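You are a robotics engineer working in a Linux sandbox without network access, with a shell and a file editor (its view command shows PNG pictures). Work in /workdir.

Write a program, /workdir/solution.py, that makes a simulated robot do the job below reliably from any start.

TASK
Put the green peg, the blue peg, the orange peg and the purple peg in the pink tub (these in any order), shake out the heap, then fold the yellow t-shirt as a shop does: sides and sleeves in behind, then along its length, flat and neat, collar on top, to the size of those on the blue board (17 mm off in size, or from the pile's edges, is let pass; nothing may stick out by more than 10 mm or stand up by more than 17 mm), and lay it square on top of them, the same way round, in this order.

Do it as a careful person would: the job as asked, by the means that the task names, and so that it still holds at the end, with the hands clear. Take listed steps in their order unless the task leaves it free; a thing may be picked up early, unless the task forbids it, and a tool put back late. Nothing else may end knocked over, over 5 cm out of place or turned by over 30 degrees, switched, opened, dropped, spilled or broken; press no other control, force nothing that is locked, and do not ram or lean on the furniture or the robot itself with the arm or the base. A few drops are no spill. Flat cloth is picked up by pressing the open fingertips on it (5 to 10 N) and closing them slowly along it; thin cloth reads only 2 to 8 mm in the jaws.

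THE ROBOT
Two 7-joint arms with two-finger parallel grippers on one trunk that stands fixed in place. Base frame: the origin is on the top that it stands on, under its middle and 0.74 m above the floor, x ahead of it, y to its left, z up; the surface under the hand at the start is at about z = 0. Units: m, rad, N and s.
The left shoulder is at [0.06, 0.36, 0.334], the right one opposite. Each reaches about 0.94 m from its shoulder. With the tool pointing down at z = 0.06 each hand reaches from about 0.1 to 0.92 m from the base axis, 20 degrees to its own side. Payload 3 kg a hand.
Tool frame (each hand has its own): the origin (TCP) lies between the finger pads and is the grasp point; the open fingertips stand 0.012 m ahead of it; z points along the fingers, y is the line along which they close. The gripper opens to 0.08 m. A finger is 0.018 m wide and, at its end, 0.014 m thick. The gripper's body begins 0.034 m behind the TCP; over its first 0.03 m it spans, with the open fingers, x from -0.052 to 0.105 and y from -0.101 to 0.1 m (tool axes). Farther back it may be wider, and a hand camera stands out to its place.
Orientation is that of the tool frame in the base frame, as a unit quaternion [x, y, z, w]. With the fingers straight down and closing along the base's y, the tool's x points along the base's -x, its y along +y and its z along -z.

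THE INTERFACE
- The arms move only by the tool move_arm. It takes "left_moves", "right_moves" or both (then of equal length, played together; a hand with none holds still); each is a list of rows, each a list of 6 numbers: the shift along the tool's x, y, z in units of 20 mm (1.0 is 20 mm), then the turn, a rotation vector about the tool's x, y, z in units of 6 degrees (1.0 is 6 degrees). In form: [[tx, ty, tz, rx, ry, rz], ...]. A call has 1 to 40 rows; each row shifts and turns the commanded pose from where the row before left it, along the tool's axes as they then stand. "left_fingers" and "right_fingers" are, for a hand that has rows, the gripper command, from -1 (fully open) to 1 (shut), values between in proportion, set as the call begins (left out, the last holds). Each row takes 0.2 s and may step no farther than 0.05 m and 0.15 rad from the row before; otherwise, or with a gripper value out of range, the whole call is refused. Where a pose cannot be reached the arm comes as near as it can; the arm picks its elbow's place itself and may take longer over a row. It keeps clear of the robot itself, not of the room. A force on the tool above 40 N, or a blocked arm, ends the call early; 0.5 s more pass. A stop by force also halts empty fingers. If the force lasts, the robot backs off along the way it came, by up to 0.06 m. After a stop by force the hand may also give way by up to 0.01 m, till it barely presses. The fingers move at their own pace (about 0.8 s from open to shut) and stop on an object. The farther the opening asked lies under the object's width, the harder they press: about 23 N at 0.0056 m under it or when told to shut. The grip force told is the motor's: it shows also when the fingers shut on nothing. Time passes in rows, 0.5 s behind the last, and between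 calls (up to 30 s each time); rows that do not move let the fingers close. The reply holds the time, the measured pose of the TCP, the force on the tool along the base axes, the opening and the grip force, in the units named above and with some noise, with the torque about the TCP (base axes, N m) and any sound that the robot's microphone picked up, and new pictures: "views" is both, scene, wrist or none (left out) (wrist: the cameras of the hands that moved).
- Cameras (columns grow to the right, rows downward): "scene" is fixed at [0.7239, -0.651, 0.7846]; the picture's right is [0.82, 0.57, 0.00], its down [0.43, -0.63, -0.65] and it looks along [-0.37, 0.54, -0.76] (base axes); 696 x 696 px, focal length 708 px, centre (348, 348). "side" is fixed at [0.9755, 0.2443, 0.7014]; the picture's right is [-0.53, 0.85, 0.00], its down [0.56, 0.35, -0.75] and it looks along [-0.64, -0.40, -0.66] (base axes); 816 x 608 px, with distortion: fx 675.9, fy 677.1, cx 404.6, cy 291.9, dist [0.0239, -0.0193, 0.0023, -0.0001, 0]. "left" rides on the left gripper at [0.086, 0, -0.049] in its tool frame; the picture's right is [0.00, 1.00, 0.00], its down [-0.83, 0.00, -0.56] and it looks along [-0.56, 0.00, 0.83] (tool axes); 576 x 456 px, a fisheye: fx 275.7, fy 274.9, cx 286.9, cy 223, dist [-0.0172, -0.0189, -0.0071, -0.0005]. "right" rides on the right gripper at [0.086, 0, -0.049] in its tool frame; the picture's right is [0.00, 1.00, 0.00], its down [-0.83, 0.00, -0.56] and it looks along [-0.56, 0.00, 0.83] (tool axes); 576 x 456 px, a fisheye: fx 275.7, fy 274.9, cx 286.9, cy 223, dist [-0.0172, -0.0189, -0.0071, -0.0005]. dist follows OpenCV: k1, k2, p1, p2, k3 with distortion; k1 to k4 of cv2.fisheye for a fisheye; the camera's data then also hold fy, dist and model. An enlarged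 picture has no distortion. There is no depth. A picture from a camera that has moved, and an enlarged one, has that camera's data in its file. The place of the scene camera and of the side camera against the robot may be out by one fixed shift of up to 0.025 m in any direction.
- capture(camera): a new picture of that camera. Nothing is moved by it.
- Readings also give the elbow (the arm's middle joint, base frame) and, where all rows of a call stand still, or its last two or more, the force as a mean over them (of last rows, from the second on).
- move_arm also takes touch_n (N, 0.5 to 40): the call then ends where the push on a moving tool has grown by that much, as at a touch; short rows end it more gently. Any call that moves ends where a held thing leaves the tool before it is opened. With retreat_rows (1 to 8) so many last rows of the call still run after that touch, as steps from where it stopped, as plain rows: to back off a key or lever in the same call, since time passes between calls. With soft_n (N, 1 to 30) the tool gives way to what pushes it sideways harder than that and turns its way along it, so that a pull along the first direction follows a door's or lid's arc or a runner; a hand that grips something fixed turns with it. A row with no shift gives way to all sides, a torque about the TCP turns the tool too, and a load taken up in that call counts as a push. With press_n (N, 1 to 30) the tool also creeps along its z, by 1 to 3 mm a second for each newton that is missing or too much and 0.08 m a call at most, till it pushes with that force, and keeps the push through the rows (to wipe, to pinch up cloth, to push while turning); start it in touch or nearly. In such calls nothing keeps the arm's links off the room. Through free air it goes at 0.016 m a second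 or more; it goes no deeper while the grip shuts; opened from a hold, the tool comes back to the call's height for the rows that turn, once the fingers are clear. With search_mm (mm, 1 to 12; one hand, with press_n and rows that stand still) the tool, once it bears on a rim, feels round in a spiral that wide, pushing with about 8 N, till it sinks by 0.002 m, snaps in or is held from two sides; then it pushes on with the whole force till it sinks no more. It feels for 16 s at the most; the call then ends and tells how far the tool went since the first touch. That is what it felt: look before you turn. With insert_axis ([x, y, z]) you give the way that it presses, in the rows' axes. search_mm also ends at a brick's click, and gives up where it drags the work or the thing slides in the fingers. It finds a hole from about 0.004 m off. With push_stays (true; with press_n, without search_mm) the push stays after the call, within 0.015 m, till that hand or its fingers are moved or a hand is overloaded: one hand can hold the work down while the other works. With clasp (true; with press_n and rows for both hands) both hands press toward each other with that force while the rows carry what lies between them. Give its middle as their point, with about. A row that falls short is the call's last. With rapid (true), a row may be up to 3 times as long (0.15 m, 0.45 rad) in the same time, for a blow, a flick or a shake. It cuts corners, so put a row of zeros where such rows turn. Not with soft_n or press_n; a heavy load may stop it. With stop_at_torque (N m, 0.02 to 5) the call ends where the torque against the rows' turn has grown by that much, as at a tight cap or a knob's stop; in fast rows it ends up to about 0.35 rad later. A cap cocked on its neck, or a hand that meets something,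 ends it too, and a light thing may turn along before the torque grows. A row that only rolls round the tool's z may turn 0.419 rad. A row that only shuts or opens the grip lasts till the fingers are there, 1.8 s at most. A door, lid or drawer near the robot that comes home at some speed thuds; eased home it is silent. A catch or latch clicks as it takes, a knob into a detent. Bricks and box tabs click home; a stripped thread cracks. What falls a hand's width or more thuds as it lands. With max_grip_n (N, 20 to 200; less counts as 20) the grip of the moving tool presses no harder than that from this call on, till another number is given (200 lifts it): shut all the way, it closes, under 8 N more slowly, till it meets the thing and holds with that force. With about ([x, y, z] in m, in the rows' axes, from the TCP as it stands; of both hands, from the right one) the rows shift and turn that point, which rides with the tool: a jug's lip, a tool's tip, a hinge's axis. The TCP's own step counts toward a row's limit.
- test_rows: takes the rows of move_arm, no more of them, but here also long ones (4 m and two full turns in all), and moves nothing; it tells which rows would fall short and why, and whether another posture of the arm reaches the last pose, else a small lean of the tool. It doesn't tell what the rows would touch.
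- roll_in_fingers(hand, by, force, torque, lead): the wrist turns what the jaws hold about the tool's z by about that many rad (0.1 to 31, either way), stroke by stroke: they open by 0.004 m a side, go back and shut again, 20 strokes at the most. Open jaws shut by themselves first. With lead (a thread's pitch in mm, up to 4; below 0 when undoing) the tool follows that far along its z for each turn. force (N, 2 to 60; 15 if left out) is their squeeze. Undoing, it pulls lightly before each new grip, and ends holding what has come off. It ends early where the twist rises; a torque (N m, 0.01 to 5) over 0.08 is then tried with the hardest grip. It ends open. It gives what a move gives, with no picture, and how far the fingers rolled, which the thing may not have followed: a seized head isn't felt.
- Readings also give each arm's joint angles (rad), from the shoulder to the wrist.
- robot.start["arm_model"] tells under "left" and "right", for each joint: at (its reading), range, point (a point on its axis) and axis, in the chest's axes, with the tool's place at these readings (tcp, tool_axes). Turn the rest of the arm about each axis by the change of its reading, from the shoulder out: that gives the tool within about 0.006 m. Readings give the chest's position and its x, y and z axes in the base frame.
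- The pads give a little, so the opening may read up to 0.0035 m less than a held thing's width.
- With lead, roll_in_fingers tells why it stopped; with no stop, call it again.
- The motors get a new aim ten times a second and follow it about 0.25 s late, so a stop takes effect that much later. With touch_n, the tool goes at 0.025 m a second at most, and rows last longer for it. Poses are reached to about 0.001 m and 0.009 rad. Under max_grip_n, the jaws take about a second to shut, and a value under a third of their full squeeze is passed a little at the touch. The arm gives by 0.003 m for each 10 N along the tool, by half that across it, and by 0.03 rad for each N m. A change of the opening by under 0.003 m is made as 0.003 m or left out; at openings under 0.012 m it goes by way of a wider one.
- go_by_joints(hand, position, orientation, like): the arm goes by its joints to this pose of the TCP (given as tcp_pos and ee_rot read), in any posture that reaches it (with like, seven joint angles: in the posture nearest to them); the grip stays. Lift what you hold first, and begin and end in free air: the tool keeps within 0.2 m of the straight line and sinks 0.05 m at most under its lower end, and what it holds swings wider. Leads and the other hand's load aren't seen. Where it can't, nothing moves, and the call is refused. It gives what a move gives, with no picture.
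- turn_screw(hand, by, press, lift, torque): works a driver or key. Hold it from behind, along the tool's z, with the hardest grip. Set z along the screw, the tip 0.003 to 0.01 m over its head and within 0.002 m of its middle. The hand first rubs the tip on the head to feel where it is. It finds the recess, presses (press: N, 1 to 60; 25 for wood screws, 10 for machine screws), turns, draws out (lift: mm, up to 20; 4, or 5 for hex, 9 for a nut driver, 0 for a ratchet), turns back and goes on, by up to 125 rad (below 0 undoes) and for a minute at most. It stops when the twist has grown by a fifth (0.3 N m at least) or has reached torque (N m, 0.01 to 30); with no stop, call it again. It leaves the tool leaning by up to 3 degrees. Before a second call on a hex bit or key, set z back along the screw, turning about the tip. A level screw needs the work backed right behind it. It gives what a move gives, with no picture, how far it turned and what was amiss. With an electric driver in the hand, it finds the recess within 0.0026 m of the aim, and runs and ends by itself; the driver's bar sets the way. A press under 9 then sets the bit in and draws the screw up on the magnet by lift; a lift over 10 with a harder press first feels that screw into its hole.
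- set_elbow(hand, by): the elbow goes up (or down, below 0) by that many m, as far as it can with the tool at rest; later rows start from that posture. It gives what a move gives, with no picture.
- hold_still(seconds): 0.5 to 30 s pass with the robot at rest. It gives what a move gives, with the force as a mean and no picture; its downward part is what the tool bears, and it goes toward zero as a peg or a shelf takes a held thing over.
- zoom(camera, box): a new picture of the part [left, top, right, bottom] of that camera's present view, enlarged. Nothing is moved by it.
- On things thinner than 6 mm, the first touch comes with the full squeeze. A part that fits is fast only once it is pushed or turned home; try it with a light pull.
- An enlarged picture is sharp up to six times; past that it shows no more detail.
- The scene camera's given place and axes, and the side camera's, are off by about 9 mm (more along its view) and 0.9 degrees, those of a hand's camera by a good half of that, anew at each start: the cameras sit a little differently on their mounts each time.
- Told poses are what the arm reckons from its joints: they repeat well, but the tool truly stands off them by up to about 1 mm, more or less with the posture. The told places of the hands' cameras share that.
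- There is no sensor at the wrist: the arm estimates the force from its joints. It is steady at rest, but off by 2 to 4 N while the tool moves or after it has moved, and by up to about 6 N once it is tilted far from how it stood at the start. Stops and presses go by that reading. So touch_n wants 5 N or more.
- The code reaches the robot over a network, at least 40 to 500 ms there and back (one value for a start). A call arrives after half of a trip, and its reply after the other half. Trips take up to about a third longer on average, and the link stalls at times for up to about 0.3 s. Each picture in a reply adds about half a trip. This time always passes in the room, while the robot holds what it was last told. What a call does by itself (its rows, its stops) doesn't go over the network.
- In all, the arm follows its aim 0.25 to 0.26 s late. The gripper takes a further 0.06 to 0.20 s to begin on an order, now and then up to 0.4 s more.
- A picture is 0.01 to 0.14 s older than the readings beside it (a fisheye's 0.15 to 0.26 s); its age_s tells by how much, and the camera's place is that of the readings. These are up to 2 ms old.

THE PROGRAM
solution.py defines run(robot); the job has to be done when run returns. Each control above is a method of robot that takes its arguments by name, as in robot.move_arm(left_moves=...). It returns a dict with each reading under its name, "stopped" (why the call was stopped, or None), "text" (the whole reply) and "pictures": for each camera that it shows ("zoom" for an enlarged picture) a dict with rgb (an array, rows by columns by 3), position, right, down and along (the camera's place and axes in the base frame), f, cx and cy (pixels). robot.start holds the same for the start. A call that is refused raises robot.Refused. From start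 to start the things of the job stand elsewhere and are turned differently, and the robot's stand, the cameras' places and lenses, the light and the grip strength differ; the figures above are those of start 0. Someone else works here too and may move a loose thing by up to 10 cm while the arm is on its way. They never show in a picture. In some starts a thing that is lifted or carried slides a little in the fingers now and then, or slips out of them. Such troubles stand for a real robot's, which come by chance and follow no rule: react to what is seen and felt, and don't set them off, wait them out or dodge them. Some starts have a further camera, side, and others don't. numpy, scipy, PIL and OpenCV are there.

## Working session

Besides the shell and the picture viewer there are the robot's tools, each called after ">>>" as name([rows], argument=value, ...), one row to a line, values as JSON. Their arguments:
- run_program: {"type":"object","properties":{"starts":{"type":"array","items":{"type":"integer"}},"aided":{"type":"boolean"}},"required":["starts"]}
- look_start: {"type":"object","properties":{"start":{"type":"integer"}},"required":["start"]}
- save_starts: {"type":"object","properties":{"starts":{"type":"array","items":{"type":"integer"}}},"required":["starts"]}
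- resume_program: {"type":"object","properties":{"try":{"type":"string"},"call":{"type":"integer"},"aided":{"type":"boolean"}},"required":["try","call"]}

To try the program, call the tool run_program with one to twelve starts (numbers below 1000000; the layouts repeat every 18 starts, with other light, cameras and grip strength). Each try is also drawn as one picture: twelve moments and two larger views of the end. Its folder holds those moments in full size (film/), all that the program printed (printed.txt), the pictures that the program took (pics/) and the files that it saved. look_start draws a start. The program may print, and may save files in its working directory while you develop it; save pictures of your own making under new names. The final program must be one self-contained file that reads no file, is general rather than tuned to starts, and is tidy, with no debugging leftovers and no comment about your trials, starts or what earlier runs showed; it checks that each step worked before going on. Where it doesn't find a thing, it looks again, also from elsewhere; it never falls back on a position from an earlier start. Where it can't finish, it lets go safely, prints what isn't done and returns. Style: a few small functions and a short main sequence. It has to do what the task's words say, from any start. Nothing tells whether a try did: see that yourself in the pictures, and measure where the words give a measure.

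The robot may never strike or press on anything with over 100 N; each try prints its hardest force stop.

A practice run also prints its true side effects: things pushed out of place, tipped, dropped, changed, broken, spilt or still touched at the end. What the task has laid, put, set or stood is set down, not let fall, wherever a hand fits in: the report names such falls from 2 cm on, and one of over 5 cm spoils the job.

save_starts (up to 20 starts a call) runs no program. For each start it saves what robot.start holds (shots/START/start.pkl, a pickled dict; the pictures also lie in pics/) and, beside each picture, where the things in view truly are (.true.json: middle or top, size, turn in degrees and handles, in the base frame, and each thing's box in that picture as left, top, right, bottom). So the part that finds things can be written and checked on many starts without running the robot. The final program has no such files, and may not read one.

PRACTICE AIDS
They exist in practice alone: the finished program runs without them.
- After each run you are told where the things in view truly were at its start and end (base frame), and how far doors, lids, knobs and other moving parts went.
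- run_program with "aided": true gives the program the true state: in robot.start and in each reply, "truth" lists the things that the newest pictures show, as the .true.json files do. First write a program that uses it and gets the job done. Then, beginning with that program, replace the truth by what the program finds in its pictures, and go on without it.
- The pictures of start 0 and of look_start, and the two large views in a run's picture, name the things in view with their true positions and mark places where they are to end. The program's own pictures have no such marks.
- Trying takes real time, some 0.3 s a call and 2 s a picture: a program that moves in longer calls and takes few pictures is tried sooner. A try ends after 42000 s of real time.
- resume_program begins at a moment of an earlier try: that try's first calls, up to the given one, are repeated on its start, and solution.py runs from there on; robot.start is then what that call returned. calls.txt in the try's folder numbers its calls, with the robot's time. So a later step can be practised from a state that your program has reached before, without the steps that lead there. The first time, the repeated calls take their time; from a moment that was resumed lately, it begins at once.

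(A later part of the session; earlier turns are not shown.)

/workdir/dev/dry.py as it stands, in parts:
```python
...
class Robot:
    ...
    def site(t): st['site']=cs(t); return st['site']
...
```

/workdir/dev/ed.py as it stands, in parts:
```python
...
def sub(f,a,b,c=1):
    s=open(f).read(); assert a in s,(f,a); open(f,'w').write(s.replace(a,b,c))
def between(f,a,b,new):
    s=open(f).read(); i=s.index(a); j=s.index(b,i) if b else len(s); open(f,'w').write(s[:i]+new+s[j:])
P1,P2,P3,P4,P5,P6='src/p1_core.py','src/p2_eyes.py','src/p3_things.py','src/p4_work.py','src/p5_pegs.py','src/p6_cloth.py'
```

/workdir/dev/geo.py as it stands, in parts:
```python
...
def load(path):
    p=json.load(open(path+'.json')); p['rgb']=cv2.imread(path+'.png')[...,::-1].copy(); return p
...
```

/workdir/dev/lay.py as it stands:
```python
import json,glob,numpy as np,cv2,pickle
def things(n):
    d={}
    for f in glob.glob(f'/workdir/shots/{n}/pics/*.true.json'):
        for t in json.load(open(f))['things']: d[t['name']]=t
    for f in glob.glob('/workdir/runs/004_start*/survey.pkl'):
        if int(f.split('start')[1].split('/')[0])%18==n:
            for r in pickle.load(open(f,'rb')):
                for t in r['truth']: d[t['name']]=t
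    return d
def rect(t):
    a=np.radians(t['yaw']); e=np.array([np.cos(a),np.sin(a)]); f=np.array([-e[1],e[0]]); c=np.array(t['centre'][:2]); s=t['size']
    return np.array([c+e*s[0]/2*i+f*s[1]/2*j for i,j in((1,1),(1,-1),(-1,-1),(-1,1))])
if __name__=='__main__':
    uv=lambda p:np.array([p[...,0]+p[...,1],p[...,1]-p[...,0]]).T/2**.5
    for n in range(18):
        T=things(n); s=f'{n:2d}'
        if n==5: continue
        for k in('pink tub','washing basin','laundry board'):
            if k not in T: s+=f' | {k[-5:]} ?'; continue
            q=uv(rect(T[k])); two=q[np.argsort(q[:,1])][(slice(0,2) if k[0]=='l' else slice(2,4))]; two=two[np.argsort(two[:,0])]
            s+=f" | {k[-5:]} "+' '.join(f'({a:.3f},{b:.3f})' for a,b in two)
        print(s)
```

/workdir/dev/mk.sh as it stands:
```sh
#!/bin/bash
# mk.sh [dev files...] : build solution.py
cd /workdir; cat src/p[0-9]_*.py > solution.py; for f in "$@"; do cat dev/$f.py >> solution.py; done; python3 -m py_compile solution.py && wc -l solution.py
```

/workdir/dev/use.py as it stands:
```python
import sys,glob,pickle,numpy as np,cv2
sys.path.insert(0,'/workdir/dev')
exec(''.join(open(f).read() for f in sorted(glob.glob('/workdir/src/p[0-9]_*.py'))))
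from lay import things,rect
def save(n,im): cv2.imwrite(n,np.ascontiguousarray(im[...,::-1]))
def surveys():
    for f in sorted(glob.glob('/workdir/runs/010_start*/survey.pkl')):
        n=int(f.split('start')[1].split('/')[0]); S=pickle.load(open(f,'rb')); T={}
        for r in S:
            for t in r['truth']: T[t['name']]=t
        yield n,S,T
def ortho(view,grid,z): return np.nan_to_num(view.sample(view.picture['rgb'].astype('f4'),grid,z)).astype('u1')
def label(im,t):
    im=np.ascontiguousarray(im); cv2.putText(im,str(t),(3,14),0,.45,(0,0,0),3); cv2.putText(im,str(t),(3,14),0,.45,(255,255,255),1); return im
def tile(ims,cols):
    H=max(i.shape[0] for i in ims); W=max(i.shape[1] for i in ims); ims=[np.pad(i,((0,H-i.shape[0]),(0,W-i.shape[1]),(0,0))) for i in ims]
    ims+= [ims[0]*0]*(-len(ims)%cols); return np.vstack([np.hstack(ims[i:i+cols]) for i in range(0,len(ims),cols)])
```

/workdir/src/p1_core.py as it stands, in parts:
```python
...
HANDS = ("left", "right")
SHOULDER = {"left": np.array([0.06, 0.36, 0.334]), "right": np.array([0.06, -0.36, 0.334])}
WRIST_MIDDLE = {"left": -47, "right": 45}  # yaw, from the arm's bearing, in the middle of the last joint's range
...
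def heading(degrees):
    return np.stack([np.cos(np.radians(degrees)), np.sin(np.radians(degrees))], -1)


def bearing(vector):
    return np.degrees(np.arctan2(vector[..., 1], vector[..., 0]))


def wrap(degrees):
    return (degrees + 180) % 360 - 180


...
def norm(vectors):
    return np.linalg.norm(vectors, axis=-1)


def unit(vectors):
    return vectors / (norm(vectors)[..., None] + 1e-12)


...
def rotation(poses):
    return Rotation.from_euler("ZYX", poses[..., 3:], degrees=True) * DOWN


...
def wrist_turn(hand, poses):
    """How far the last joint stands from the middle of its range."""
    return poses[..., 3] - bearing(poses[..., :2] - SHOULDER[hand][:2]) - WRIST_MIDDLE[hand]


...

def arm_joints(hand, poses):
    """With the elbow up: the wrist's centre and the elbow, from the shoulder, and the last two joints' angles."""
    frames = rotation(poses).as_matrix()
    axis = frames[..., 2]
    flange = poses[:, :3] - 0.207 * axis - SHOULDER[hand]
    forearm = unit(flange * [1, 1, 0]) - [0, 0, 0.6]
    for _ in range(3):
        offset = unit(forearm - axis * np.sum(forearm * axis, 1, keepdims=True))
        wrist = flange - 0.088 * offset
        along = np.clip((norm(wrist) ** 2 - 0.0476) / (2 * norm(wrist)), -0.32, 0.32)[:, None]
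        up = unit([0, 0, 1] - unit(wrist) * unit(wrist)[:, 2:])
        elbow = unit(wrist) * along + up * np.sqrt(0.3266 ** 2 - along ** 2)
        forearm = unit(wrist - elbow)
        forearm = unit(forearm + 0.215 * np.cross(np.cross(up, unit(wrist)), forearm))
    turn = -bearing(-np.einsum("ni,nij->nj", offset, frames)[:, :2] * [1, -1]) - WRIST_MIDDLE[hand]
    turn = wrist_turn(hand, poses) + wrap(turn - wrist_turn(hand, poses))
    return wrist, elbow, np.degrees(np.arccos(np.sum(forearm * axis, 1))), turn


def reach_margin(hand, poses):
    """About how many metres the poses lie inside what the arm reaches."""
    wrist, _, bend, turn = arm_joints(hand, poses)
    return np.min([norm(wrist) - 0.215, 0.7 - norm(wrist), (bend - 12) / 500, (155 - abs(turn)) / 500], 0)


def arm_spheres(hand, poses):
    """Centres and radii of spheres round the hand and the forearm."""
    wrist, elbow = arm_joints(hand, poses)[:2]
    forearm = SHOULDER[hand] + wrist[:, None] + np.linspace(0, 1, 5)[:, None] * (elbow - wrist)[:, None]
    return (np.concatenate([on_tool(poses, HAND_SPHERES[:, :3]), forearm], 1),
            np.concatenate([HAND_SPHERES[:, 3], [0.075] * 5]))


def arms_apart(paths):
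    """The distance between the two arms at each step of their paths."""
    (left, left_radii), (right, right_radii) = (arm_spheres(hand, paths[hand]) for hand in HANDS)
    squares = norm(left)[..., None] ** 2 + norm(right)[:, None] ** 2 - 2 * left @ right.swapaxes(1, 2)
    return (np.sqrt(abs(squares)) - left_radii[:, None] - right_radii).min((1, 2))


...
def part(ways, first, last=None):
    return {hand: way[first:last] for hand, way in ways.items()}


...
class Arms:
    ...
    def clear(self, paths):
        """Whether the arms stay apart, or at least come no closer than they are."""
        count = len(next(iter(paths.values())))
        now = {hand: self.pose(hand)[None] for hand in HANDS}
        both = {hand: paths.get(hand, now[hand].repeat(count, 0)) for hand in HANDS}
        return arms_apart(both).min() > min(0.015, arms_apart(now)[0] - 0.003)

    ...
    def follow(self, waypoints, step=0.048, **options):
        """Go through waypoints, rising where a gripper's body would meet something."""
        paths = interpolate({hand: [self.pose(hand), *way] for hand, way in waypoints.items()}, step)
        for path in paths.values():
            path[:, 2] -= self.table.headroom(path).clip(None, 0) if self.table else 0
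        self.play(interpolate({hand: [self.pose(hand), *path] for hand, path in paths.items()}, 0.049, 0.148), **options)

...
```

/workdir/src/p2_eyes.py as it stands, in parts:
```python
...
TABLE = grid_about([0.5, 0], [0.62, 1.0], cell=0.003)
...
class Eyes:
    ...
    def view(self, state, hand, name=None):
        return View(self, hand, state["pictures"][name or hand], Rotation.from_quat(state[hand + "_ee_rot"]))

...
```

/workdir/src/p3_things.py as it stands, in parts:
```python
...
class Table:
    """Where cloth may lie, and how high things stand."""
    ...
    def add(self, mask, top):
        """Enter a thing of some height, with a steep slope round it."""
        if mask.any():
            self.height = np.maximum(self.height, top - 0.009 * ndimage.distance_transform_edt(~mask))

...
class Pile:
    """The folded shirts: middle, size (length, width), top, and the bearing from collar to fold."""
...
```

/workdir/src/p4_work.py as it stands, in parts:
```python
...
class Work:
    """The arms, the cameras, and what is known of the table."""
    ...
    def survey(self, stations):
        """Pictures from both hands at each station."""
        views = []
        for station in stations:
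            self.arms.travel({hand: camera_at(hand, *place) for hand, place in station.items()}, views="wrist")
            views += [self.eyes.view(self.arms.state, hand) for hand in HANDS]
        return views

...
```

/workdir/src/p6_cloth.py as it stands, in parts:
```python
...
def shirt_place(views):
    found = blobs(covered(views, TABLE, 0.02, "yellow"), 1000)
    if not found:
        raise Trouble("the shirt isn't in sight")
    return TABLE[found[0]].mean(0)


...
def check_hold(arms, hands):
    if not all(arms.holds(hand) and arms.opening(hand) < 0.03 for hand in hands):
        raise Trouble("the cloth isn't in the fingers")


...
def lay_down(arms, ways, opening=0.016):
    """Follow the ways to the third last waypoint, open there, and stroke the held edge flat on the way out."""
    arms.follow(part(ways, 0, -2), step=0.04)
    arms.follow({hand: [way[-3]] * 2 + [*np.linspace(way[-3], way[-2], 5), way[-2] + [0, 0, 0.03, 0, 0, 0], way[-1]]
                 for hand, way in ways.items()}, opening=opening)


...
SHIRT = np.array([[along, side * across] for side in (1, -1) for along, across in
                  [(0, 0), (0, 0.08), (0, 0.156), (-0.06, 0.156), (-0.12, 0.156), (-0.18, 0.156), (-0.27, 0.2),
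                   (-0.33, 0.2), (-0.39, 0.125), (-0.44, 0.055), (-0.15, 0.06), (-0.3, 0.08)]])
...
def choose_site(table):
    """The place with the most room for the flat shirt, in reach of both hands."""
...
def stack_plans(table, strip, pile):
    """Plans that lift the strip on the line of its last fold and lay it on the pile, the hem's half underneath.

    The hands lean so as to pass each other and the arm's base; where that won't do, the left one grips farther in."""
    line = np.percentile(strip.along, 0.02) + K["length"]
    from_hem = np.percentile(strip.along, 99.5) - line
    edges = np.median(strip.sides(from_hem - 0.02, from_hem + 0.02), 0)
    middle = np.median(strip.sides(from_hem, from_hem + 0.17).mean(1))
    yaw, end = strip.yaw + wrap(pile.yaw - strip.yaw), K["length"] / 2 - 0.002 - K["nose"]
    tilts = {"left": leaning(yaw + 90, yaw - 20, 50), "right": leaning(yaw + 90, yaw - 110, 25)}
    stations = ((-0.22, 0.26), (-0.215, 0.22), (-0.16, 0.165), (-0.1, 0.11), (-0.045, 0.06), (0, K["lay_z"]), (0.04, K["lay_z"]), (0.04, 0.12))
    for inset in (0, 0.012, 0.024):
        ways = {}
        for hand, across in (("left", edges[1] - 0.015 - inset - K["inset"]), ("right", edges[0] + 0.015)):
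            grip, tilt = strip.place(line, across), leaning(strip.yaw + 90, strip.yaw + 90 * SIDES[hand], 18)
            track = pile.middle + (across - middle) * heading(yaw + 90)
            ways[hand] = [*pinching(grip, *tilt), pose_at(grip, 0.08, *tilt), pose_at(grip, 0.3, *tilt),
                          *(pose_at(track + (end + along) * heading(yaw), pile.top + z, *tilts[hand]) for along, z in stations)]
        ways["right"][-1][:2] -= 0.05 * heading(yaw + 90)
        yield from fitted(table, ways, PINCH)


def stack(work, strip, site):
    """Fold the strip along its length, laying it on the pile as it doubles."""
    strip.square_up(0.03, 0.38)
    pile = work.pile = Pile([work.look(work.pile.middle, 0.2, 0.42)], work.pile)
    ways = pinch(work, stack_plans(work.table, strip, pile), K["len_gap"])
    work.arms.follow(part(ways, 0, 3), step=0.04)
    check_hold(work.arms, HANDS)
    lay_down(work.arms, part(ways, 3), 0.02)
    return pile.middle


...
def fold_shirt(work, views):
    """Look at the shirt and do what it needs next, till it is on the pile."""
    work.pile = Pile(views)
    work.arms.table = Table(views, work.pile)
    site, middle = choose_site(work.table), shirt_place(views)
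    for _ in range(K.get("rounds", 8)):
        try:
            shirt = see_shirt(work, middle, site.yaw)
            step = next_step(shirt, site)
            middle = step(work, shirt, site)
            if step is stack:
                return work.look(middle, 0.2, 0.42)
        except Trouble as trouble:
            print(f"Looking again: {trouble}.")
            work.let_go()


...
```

```bash
cd /workdir && cat dev/log.py dev/dry.py dev/x4.py dev/ed.py; nproc; free -g
```

```text
# ---- dev: logging
import os, sys, time, pickle, traceback
START = int(os.getcwd().split('start')[-1]) if 'start' in os.getcwd() else 0
LOG = open('log.txt', 'w'); T0 = time.time(); DEV = dict(n=0, shots=True)
def log(*a): print(*a, file=LOG, flush=True)
def stack_names(): return '/'.join([f.name for f in traceback.extract_stack() if f.filename == __file__ or 'solution' in f.filename][2:-2][-4:])
def shirt_truth(r):
    for t in r.get('truth') or []:
        if t['name'] == 'yellow t-shirt': return {k: v for k, v in t.items() if k not in ('name', 'box')}
class Spy:
    def __init__(s, robot): s.r, s.start, s.Refused = robot, robot.start, robot.Refused
    def __getattr__(s, name):
        def call(**k):
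            DEV['n'] += 1; where = stack_names()
            if DEV['shots'] and name == 'move_arm' and k.get('views') == 'none' and ('max_grip_n' in k or 'rapid' in k or DEV.pop('snap', 0)): k['views'] = 'both'
            try: r = getattr(s.r, name)(**k)
            except s.Refused as e: log(DEV['n'], name, where, 'REFUSED', e); raise
            line = f"{DEV['n']} {name} {where} t={r.get('time')} real={time.time() - T0:.0f} {r.get('stopped') or ''}"
            for h in HANDS:
                if h + '_moves' in k and name == 'move_arm':
                    e = (Rotation.from_quat(r[h + '_ee_rot']) * DOWN.inv()).as_euler('ZYX', degrees=True).round().astype(int).tolist()
                    line += f" | {h[0]}{len(k.get(h + '_moves', []))} {r[h + '_tcp_pos']} {e} F{r[h + '_force']} g{r[h + '_finger_gap']} {r[h + '_grip_force']} el{np.round(r[h + '_elbow'], 2).tolist()}"
            log(line)
            extra = [l for l in r.get('text', '').split('\n') if l and l.split(':')[0].split('_')[-1] not in ('time', 'pos', 'rot', 'force', 'torque', 'gap', 'joint angles', 'elbow', 'chest position', 'chest axes', 'mean force') and 'joints allow' not in l]
            if extra: log('      ', extra)
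            if r.get('pictures') and shirt_truth(r) and 'peg' not in where and 'survey' not in where:
                DEV['truth'] = shirt_truth(r); log('      SHIRT', DEV['truth'])
            return r
        return call
_look = Work.look
def look_saved(s, middle, *a, **k):
    v = _look(s, middle, *a, **k); t = DEV.get('truth') or {}
    pickle.dump((v.picture, v.hand, v.tool.as_quat(), s.eyes.error, s.eyes.table_colour, middle, t), open(f"look{DEV['n']:03d}.pkl", 'wb'))
    return v
Work.look = look_saved
_app = Work.approach
def plan_logged(s, ways, upright, opening):
    W = _app(s, ways, upright, opening); log('   PLAN lack %.3f' % tilted(s.table, W, upright, 0)[1])
    for h in W: log('      ', h, [[*q[:3].round(3).tolist(), *q[3:].round().astype(int).tolist()] for q in W[h]])
    return W
Work.approach = plan_logged
_lay = lay_down
def lay_snapped(arms, ways, *a, **k):
    if DEV['shots']:
        z = next(iter(ways.values()))[:-2, 2]; top = max([i for i in range(len(z)) if z[i] > z.max() - 0.045])
        DEV['snap'] = 1; arms.follow(part(ways, 0, top + 1), step=0.04); ways = part(ways, top + 1); DEV['snap'] = 1
    return _lay(arms, ways, *a, **k)
lay_down = lay_snapped
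_run = run
def run(robot):
    K.update(VARIANTS.get(START, {})); log(K)
    try: (MAIN or _run)(Spy(robot))
    except Exception as e:
        log(traceback.format_exc()); print('STOP', DEV['n'], repr(e), [f.name for f in traceback.extract_tb(e.__traceback__)][2:])
    print('calls', DEV['n'], 'real %.0f' % (time.time() - T0))
MAIN = None; VARIANTS = {}
import use,time,traceback
from use import *
class Robot:
    class Refused(Exception): pass
    def __init__(s,start): s.start=s.r=dict(start); s.n=0; s.t=0
    def move_arm(s,**k):
        s.n+=1; r=s.r=dict(s.r); r['text']=''; r['stopped']='touch' if 'touch_n' in k else None; m=3 if k.get('rapid') else 1
        L=[len(k[h+'_moves']) for h in HANDS if h+'_moves' in k]; assert len(set(L))==1 and 1<=L[0]<=40,L
        for h in HANDS:
            p,R=np.array(r[h+'_tcp_pos']),Rotation.from_quat(r[h+'_ee_rot']); bad=None
            for i,row in enumerate(k.get(h+'_moves',[])[:(2 if 'touch_n' in k and len(L)==2 else 40)]):
                t,w=np.array(row[:3])*0.02,np.radians(np.array(row[3:])*6)
                assert norm(t)<=0.05*m and norm(w)<=0.15*m,('step',s.n,h,i,t,w)
                p=p+R.apply(t); R=R*Rotation.from_rotvec(w); q=unwound(h,np.r_[p,(R*DOWN.inv()).as_euler('ZYX',degrees=True)])[None]
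                mm=[reach_margin(h,q)[0]+0.008,body_margin(q)[0]+0.005,s.work.table.headroom(q)[0]+0.002]
                if min(mm)<0 and (bad is None or min(mm)<bad[0]): bad=(round(min(mm),3),['reach','body','head'][int(np.argmin(mm))],i,q[0].round(2).tolist())
            if bad: print('   !!',s.n,[f.name for f in traceback.extract_stack()][-5:-2],h,bad)
            r[h+'_tcp_pos']=p; r[h+'_ee_rot']=R.as_quat(); r[h+'_elbow']=[0,0,1]
            if h+'_fingers' in k: r[h+'_finger_gap']=max(0.004,0.04*(1-k[h+'_fingers'])); r[h+'_grip_force']=30*(k[h+'_fingers']==1)
        s.t+=0.2*L[0]+0.8; return r
    def test_rows(s,**k):
        assert all(len(v)<=40 and norm(np.array(v)[:,:3]).sum()*0.02<4 for v in k.values()); return {'text':''}
    def zoom(s,**k): return {'pictures':{'zoom':s.r['pictures']['left']}}
def poly(P,origin,yaw):
    P=np.array(P); g=grid_about([0,0],0.5,0); m=np.zeros(g.shape[:2],'u1')
    cv2.fillPoly(m,[((P-g[0,0])/CELL)[:,::-1].round().astype('i4')],1); return origin+g[m>0]@heading(np.array([yaw,yaw+90]))
sym=lambda H:H+[(a,-c) for a,c in H[::-1]]
half=[(0,.156),(-.26,.156),(-.27,.2),(-.33,.2),(-.39,.125),(-.446,.055)]; cut=[(0,.092),(-.42,.092),(-.446,.055)]
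only=[int(a) for a in sys.argv[1:] if a.isdigit()]; verbose='v' in sys.argv
for a in sys.argv[1:]:
    if '=' in a: K[a.split('=')[0]]=eval(a.split('=')[1])
plan=Work.approach; look=Work.look; cs=choose_site; PileReal=Pile
for n,S,T in surveys():
    if only and n%18 not in only: continue
    rb=Robot(S[-1]); w=rb.work=Work(rb); V=[w.eyes.view(r,h) for r in S for h in HANDS]; st=dict(k=-1,t=time.time())
    def best_view(middle): g=grid_about(middle,0.15,0,0.01); return min(V,key=lambda v:np.isnan(v.shows(g,0,'table')).mean()*5+norm(v.mount()[0][:2]-middle))
    def lk(s,middle,*a): look(s,middle,*a); return best_view(middle)
    def site(t): st['site']=cs(t); return st['site']
    def see(work,middle,yaw):
        work.look(middle); k=st['k']=st['k']+1; hem,ax,_=st['site']; st['t']=time.time()
        if k==0: st['heap']=Outline(best_view(middle),middle,yaw); return st['heap']
        s=Outline.__new__(Outline); s.front_up=True; W=st['ways']
        if k==1:
            far=st['heap'].tip(st['heap'].long_axis()+180); L=norm(middle-far)+0.015
            s.points=poly([(L,.02),(L,-.02),(0,-.1),(-L,-.03),(-L,.03),(0,.1)],middle,bearing(middle-far))
        elif k==2: s.points=poly(sym([(0,.154),(-.25,.156),(-.27,.2),(-.3,.2)]),hem-0.05*heading(ax)+0.03*heading(ax+90)*K.get('off',1),ax+11)
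        elif k==3: s.points=poly(sym(half),hem,ax)
        else:
            d=W['left'][-2][:2]-W['left'][1][:2]
            if k==4: st['side']=np.sign(d@heading(ax+90)); st['shift']=d-0.04*unit(d)
            s.points=poly((cut+[(a,-c) for a,c in half[::-1]] if k==4 else sym(cut))*np.array([1,st['side']]),hem+st['shift'],ax)
        s.middle=s.points.mean(0); s.turn_to(yaw); return s
    def pl(s,plans,opening):
        seen=[]
        def gen():
            for p in plans: seen.append(p); yield p
        W=st['ways']=plan(s,gen(),opening); p=[p for p in seen if p.ways is W][0]; name=sys._getframe(2).f_code.co_name
        if verbose or p.lack>0.002 or name=='stack': print('  ',name,'#%d lack %.3f cost %.0f t %.1f'%(len(seen),p.lack,p.cost,time.time()-st['t']),{h[0]:[tuple((q[3:].round().astype(int)).tolist()) for q in (W[h] if verbose else W[h][[1,3,6,9]] if name=='stack' else W[h][1:2])] for h in W})
        return W
    Work.look=lk; Work.approach=pl; use.see_shirt=see; use.choose_site=site; use.Pile=lambda views,before=None: before or PileReal(views)
    w.arms.table=Table(V); tub=find_tub(V)
    print(n%18,[(lambda r:(r[0][0],r[1][1,3:].round().tolist(),r[1][4,4:].round().tolist()))(peg_way(w,sightings_of(V,c)[0][1:],tub,i)) for i,c in enumerate(PEGS)] if 'p' in sys.argv else '')
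    if 'p' in sys.argv: continue
    K['rounds']=6; fold_shirt(w,V)
    try: w.go({})
    except Trouble as e: print('   END',e)
    print('   calls',rb.n,'time %.0f'%rb.t)
VARIANTS = {}
def MAIN(robot):
    work = Work(robot); arms = work.arms; DEV['shots'] = False; rng = np.random.default_rng(START); out = []; raw = robot.r
    def rand_pose(h, xy, z, yaw, lean):
        R = Rotation.from_rotvec(lean * np.sqrt(rng.random()) * np.r_[heading(rng.uniform(0, 360)), 0], degrees=True) * Rotation.from_euler('Z', yaw, degrees=True)
        return unwound(h, pose_at(xy, z, *R.as_euler('ZYX', degrees=True)))
    def test(ways, n):
        lead = interpolate({h: [arms.pose(h), raised(w[0], 0.3), w[0]] for h, w in ways.items()}, 0.3, 0.8); k = len(lead['left'])
        paths = {h: np.vstack([lead[h], w[1:]])[:40] for h, w in ways.items()}
        try: text = raw.test_rows(**arms.rows(paths))['text']
        except raw.Refused as e: text = 'REFUSED ' + str(e)
        out.append((n, k, paths, text))
    home = {'left': pose_at((0.46, 0.26), 0.3, -45), 'right': pose_at((0.46, -0.26), 0.3, 45)}
    arms.travel({h: unwound(h, p) for h, p in home.items()})
    t0 = time.time(); mode = START % 6
    while time.time() - t0 < 500:
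        if mode < 4:
            c = np.array([rng.uniform(0.38, 0.55), rng.uniform(-0.15, 0.15)]); d = rng.uniform(40, 150); z = rng.uniform(0.05, 0.3)
            yl, yr = (d + rng.choice([0, 180, 0, 180, 90, -90]) + rng.normal(0, 20) for _ in 'ab'); lean = rng.choice([15, 35, 55])
            L = rand_pose('left', c + 0.08 * heading(d), z, yl, lean); R = rand_pose('right', c, z + rng.normal(0, 0.01), yr, lean)
            r = np.arange(0.36, -0.06, -0.006); P = {'left': np.tile(L, (len(r), 1)), 'right': R - np.c_[r[:, None] * heading(d), np.zeros((len(r), 4))]}
            a = arms_apart(P); i = np.argmax(a < 0.04); P = part(P, i, i + 22)
            if a.min() > 0.04 or min(reach_margin(h, P[h]).min() for h in HANDS) < 0.01 or body_margin(P['right']).min() < 0.02: continue
            test(P, ('apart', 0))
        elif mode == 4:
            d = rng.uniform(-80, 40); r = np.arange(0.24, 0.06, -0.006); z = rng.uniform(0.07, 0.3)
            R = Rotation.from_rotvec(rng.uniform(30, 75) * np.r_[heading(d + 90 + rng.normal(0, 25)), 0], degrees=True) * Rotation.from_euler('Z', d + rng.uniform(-100, 100), degrees=True)
            L = np.array([unwound('left', pose_at(SHOULDER['left'][:2] + q * heading(d), z, *R.as_euler('ZYX', degrees=True))) for q in r])
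            if reach_margin('left', L[:20]).min() < 0: continue
            test({'left': L, 'right': np.tile(arms.pose('right') + [0, -0.2, 0, 0, 0, 0], (len(r), 1))}, ('base', 0))
        else:
            h = rng.choice(HANDS); d = rng.uniform(-75, 50) if h == 'right' else rng.uniform(-50, 60); r = np.arange(0.27, 0.05, -0.007); p = rand_pose(h, 0.27 * heading(d), rng.uniform(0.02, 0.4), rng.uniform(0, 360), 40)
            Q = np.array([pose_at(q * heading(d), *p[2:]) for q in r]); o = HANDS[h == 'left']
            if reach_margin(h, Q[:24]).min() < 0.005: continue
            test({h: Q, o: np.tile(arms.pose(o) + [0, 0.2 * SIDES[o], 0, 0, 0, 0], (len(r), 1))}, ('mast', h))
    pickle.dump(out, open('oracle.pkl', 'wb')); print(len(out))
import os; os.chdir('/workdir')
def sub(f,a,b,c=1):
    s=open(f).read(); assert a in s,(f,a); open(f,'w').write(s.replace(a,b,c))
def between(f,a,b,new):
    s=open(f).read(); i=s.index(a); j=s.index(b,i) if b else len(s); open(f,'w').write(s[:i]+new+s[j:])
P1,P2,P3,P4,P5,P6='src/p1_core.py','src/p2_eyes.py','src/p3_things.py','src/p4_work.py','src/p5_pegs.py','src/p6_cloth.py'
2
               total        used        free      shared  buff/cache   available
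Mem:               3           0           3           0           0           3
Swap:              0           0           0
```

```bash
cd /workdir && cp -r src dev/src_v5 && PYTHONPATH=dev python3 - <<'E'
from ed import *
between(P1,'def arm_joints','def arm_spheres','''def arm_joints(hand, poses):
    """With the elbow up: the wrist's centre and the elbow, from the shoulder, and the last joint's turn."""
    frames = rotation(poses).as_matrix()
    axis = frames[..., 2]
    flange = poses[:, :3] - 0.207 * axis - SHOULDER[hand]
    forearm = unit(flange * [1, 1, 0]) - [0, 0, 0.3]
    for _ in range(3):
        offset = unit(forearm - axis * np.sum(forearm * axis, 1, keepdims=True))
        wrist = flange - 0.088 * offset
        along = np.clip((norm(wrist) ** 2 - 0.0476) / (2 * norm(wrist)), -0.32, 0.32)[:, None]
        up = unit([0, 0, 1] - unit(wrist) * unit(wrist)[:, 2:])
        elbow = unit(wrist) * along + up * np.sqrt(0.3266 ** 2 - along ** 2)
        forearm = unit(wrist - elbow) + 0.1 * up
    turn = -bearing(-np.einsum("ni,nij->nj", offset, frames)[:, :2] * [1, -1]) - WRIST_MIDDLE[hand]
    return wrist, elbow, wrist_turn(hand, poses) + wrap(turn - wrist_turn(hand, poses))


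def reach_margin(hand, poses):
    """About how many metres the poses lie inside what the arm reaches."""
    wrist, _, turn = arm_joints(hand, poses)
    return np.min([norm(wrist) - 0.205, 0.7 - norm(wrist), (155 - abs(turn)) / 500], 0)


''')
sub(P1,'min(0.015, arms_apart(now)[0] - 0.003)','min(0.008, arms_apart(now)[0] - 0.003)')
sub(P6,'''        ways["right"][-1][:2] -= 0.05''','''            ways[hand].insert(4, np.mean(ways[hand][3:5], 0))
        ways["right"][-1][:2] -= 0.05''')
sub(P6,'''    work.arms.follow(part(ways, 0, 3), step=0.04)
    check_hold(work.arms, HANDS)
    lay_down(work.arms, part(ways, 3), 0.02)''','''    work.arms.follow(part(ways, 0, 4), step=0.04)
    check_hold(work.arms, HANDS)
    lay_down(work.arms, part(ways, 4), 0.02)''')
sub('dev/dry.py','W[h][[1,3,6,9]]','W[h][[1,3,7,10]]')
E
cat dev/use.py; dev/mk.sh; (cd dev; timeout 500 python3 dry.py 0 1 3 4 5 > o1.txt 2>&1 & timeout 500 python3 dry.py 9 11 12 2 > o2.txt 2>&1; wait; cat o1.txt o2.txt)
```

```text
import sys,glob,pickle,numpy as np,cv2
sys.path.insert(0,'/workdir/dev')
exec(''.join(open(f).read() for f in sorted(glob.glob('/workdir/src/p[0-9]_*.py'))))
from lay import things,rect
def save(n,im): cv2.imwrite(n,np.ascontiguousarray(im[...,::-1]))
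def surveys():
    for f in sorted(glob.glob('/workdir/runs/010_start*/survey.pkl')):
        n=int(f.split('start')[1].split('/')[0]); S=pickle.load(open(f,'rb')); T={}
        for r in S:
            for t in r['truth']: T[t['name']]=t
        yield n,S,T
def ortho(view,grid,z): return np.nan_to_num(view.sample(view.picture['rgb'].astype('f4'),grid,z)).astype('u1')
def label(im,t):
    im=np.ascontiguousarray(im); cv2.putText(im,str(t),(3,14),0,.45,(0,0,0),3); cv2.putText(im,str(t),(3,14),0,.45,(255,255,255),1); return im
def tile(ims,cols):
    H=max(i.shape[0] for i in ims); W=max(i.shape[1] for i in ims); ims=[np.pad(i,((0,H-i.shape[0]),(0,W-i.shape[1]),(0,0))) for i in ims]
    ims+= [ims[0]*0]*(-len(ims)%cols); return np.vstack([np.hstack(ims[i:i+cols]) for i in range(0,len(ims),cols)])
1136 solution.py
0 
   !! 15 ['fold_shirt', 'spread', 'shake'] right (np.float64(-0.028), 'reach', 2, [0.73, -0.03, 0.48, 140.0, 1.05, -2.45])
   stack #1 lack 0.000 cost 2 t 6.8 {'l': [(-40, -18, 0), (-40, -18, 0), (-52, 29, -50), (-46, 17, -47)], 'r': [(140, -18, 0), (140, -18, 0), (129, -29, -13), (134, -23, -9)]}
   calls 47 time 155
1 
   stack #12 lack 0.004 cost 225 t 15.2 {'l': [(-45, -22, 0), (-42, -28, -3), (-35, 44, -39), (-49, 8, -54)], 'r': [(-45, 32, 0), (-42, 30, 2), (-67, 92, 29), (-33, 54, 19)]}
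   calls 47 time 159
3 
   stack #5 lack 0.006 cost 117 t 7.2 {'l': [(-45, -27, 0), (-45, -20, -1), (-70, 30, -55), (-62, 19, -50)], 'r': [(137, -2, 0), (135, -16, 0), (115, -37, -14), (117, -27, -11)]}
   calls 47 time 153
4 
   stack #1 lack 0.000 cost 1 t 0.8 {'l': [(-45, -10, 0), (-45, -15, -1), (-63, 30, -47), (-60, 20, -47)], 'r': [(135, -19, 0), (135, -18, 0), (118, -30, -14), (120, -25, -10)]}
   calls 47 time 157
5 
Looking again: the arms would meet.
Looking again: the arms would meet.
Looking again: the arms would meet.
Looking again: the arms would meet.
Looking again: the arms would meet.
Looking again: the arms would meet.
   calls 7 time 16
2 
   stack #1 lack 0.000 cost 1 t 2.7 {'l': [(-50, -18, 0), (-50, -15, 0), (-55, 41, -44), (-54, 20, -45)], 'r': [(130, -18, 0), (130, -18, 0), (123, -33, -14), (125, -26, -10)]}
   calls 47 time 153
9 
   !! 15 ['fold_shirt', 'spread', 'shake'] right (np.float64(-0.014), 'reach', 0, [0.7, -0.04, 0.48, 140.0, 0.0, 0.0])
   stack #1 lack 0.000 cost 3 t 7.5 {'l': [(-40, -18, 0), (-40, -18, -2), (-47, 48, -54), (-43, 21, -48)], 'r': [(140, -18, 0), (140, -22, -1), (136, -41, -12), (137, -26, -9)]}
   calls 47 time 153
11 
   !! 15 ['fold_shirt', 'spread', 'shake'] right (np.float64(-0.014), 'reach', 2, [0.71, -0.06, 0.48, -40.0, 0.01, 0.0])
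   stack #9 lack 0.000 cost 32 t 42.0 {'l': [(-40, -17, 0), (-38, -20, -4), (-37, 43, -62), (-20, 44, -50)], 'r': [(140, -22, 0), (140, -21, -4), (143, -71, -38), (156, -59, -20)]}
   calls 47 time 155
12 
   !! 15 ['fold_shirt', 'spread', 'shake'] right (np.float64(-0.019), 'reach', 2, [0.71, -0.05, 0.48, 145.0, 0.04, -0.07])
   stack #1 lack 0.000 cost 2 t 7.2 {'l': [(-35, -19, 0), (-33, -23, -1), (-63, 21, -50), (-48, 9, -48)], 'r': [(-35, 19, 0), (-34, 17, 1), (-50, 44, 13), (-47, 31, 9)]}
   calls 47 time 149
```

```bash
cd /workdir/dev && cat > /tmp/d5.py <<'E'
import sys; sys.path.insert(0,'/workdir/dev')
from use import *
for n,S,T in surveys():
    if n%18!=5: continue
    class R: start=S[-1]
    w=Work(R); V=[w.eyes.view(r,h) for r in S for h in HANDS]
    pile=Pile(V); t=Table(V,pile); print(pile.middle,pile.yaw); site=choose_site(t); print(site, shirt_place(V))
    for k,v in T.items(): print(k,{a:b for a,b in v.items() if a in('middle','size','turn','top')})
    im=np.clip(128+t.room*1000,0,255).astype('u1'); im=np.dstack([im,im,np.clip(t.height*4000,0,255).astype('u1')])
    for p in site.hem+SHIRT@heading(np.array([site.yaw,site.yaw+90])):
        i,j=((p-TABLE[0,0])/0.003).astype(int); cv2.circle(im,(int(j),int(i)),3,(255,0,0),-1)
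    o=np.max([ortho(v,TABLE,0) for v in V[:2]],0)
    save('v/a.jpg',np.vstack([im[::-1,::-1],o[::-1,::-1]]))
E
python3 /tmp/d5.py; sed -i 's/print(f"Looking again: {trouble}.")/&/' ../src/p6_cloth.py
```

```text
[0.54833141 0.56545897] -17.68438720703125
Site(hem=array([0.626, 0.189]), yaw=-10, middle=array([0.40934229, 0.2272026 ])) [ 0.18939967 -0.17346797]
green peg {'size': [0.068, 0.018, 0.017]}
tub {'top': [0.366, -0.13, 0.004], 'size': [0.104, 0.104]}
blue peg {'size': [0.068, 0.018, 0.017]}
orange peg {'size': [0.068, 0.018, 0.017]}
purple peg {'size': [0.068, 0.018, 0.017]}
yellow t-shirt {}
washing basin {'size': [0.29, 0.22, 0.06]}
pink tub {'size': [0.11, 0.11, 0.055]}
folded white t-shirt {'size': [0.189, 0.229, 0.021]}
folded red t-shirt {'size': [0.189, 0.229, 0.021]}
laundry board {'size': [0.22, 0.26, 0.008]}
```

View /workdir/dev/v/a.jpg

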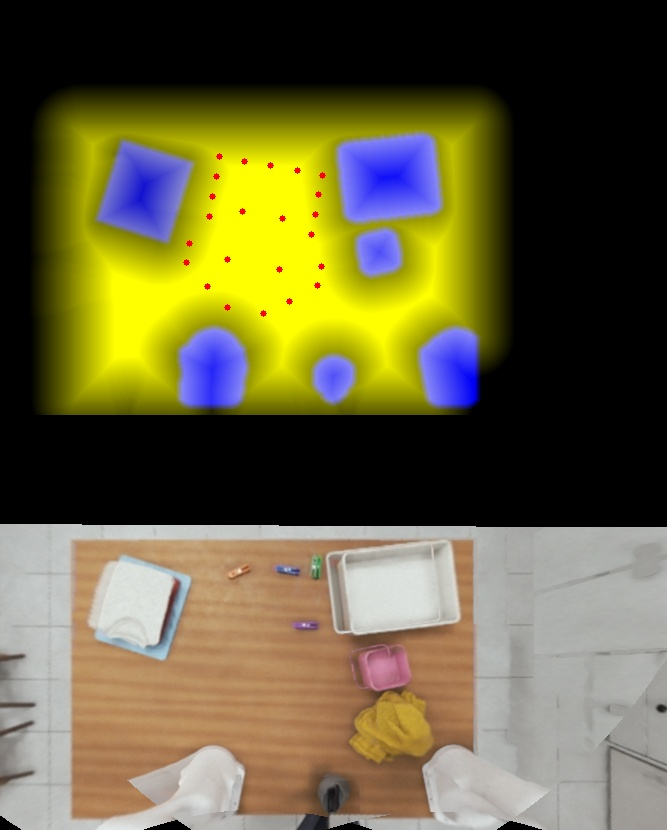

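```bash
cd /workdir && grep SHIRT runs/012_start153/log.txt | tail -2; ls runs/012_start153 | head -40; tail -30 runs/012_start153/printed.txt; python3 - <<'E'
import pickle
S=pickle.load(open('/workdir/runs/010_start108/survey.pkl','rb'))
seen=set()
for r in S:
    for t in r['truth']:
        if t['name'] not in seen: seen.add(t['name']); print(t)
E
cat dev/x2.py
```

```text
      SHIRT {'centre': [0.251, 0.28, 0.072], 'corners': [[0.374, 0.301, 0.058], [0.269, 0.387, 0.067], [0.124, 0.281, 0.064], [0.268, 0.15, 0.052]], 'top_z': 0.111, 'own_corners': [[0.227, 0.224, 0.052], [0.174, 0.26, 0.053], [0.216, 0.236, 0.055], [0.208, 0.223, 0.07]], 'lies_open': 0.25, 'neck': [0.167, 0.193, 0.075]}
      SHIRT {'centre': [0.251, 0.28, 0.072], 'corners': [[0.374, 0.301, 0.058], [0.269, 0.387, 0.067], [0.124, 0.281, 0.064], [0.268, 0.15, 0.052]], 'top_z': 0.111, 'own_corners': [[0.227, 0.224, 0.052], [0.174, 0.26, 0.053], [0.216, 0.236, 0.055], [0.208, 0.223, 0.07]], 'lies_open': 0.25, 'neck': [0.167, 0.193, 0.075]}
calls.txt
film
film.png
log.txt
look058.pkl
look070.pkl
look086.pkl
look099.pkl
look111.pkl
look123.pkl
look135.pkl
look137.pkl
look149.pkl
pics
printed.txt
solution.py
calls 149 real 5609
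{'name': 'green peg', 'centre': [0.622, 0.008, 0.009], 'size': [0.068, 0.018, 0.017], 'yaw': 157.0, 'tilt': 0, 'foot_top_z': [0.0, 0.017]}
{'name': 'tub', 'top': [0.553, -0.319, 0.004], 'size': [0.104, 0.104], 'yaw': 114.0}
{'name': 'blue peg', 'centre': [0.556, 0.096, 0.009], 'size': [0.068, 0.018, 0.017], 'yaw': 135.0, 'tilt': 0, 'foot_top_z': [0.0, 0.017]}
{'name': 'orange peg', 'centre': [0.479, 0.177, 0.009], 'size': [0.068, 0.018, 0.017], 'yaw': 149.0, 'tilt': 0, 'foot_top_z': [0.0, 0.017]}
{'name': 'purple peg', 'centre': [0.545, -0.037, 0.009], 'size': [0.068, 0.018, 0.017], 'yaw': -84.0, 'tilt': 0, 'foot_top_z': [0.0, 0.017]}
{'name': 'yellow t-shirt', 'centre': [0.464, -0.528, 0.032], 'corners': [[0.573, -0.501, 0.004], [0.35, -0.468, 0.009], [0.359, -0.559, 0.002], [0.582, -0.558, 0.003]], 'top_z': 0.111, 'own_corners': [[0.522, -0.473, 0.001], [0.471, -0.526, 0.001], [0.362, -0.484, 0.001], [0.555, -0.551, 0.001]], 'lies_open': 0.21, 'neck': [0.385, -0.565, 0.005]}
{'name': 'pink tub', 'centre': [0.553, -0.319, 0.028], 'size': [0.11, 0.11, 0.055], 'yaw': 114.0, 'tilt': 0, 'foot_top_z': [0.0, 0.055]}
{'name': 'folded white t-shirt', 'centre': [0.262, 0.258, 0.039], 'size': [0.189, 0.229, 0.021], 'yaw': 135.0, 'tilt': 0, 'foot_top_z': [0.029, 0.05]}
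{'name': 'washing basin', 'centre': [0.765, -0.215, 0.03], 'size': [0.29, 0.22, 0.06], 'yaw': 133.0, 'tilt': 0, 'foot_top_z': [0.0, 0.06]}
{'name': 'folded red t-shirt', 'centre': [0.264, 0.258, 0.018], 'size': [0.189, 0.229, 0.021], 'yaw': 132.0, 'tilt': 0, 'foot_top_z': [0.006, 0.03]}
{'name': 'laundry board', 'centre': [0.266, 0.258, 0.004], 'size': [0.22, 0.26, 0.008], 'yaw': 133.0, 'tilt': 0, 'foot_top_z': [0.0, 0.008]}
MAIN = None
VARIANTS = {144: dict(len_gap=.055, len_bite=.016, len_z=.033, roll=20, bite=.035, gap=.045, lean=50),
            146: dict(len_gap=.045, len_bite=.012, len_z=.033, roll=0, bite=.03, gap=.045, lean=50),
            147: dict(len_gap=.055, len_bite=.012, len_z=.03, roll=20, bite=.045, gap=.055, lean=50),
            149: dict(len_gap=.045, len_bite=.016, len_z=.036, roll=0, bite=.062, gap=.055, lean=25),
            150: dict(len_gap=.055, len_bite=.02, len_z=.033, roll=12, bite=.025, gap=.04, lean=50),
            153: dict(len_gap=.04, len_bite=.016, len_z=.03, roll=22, bite=.028, gap=.036, lean=25)}
```

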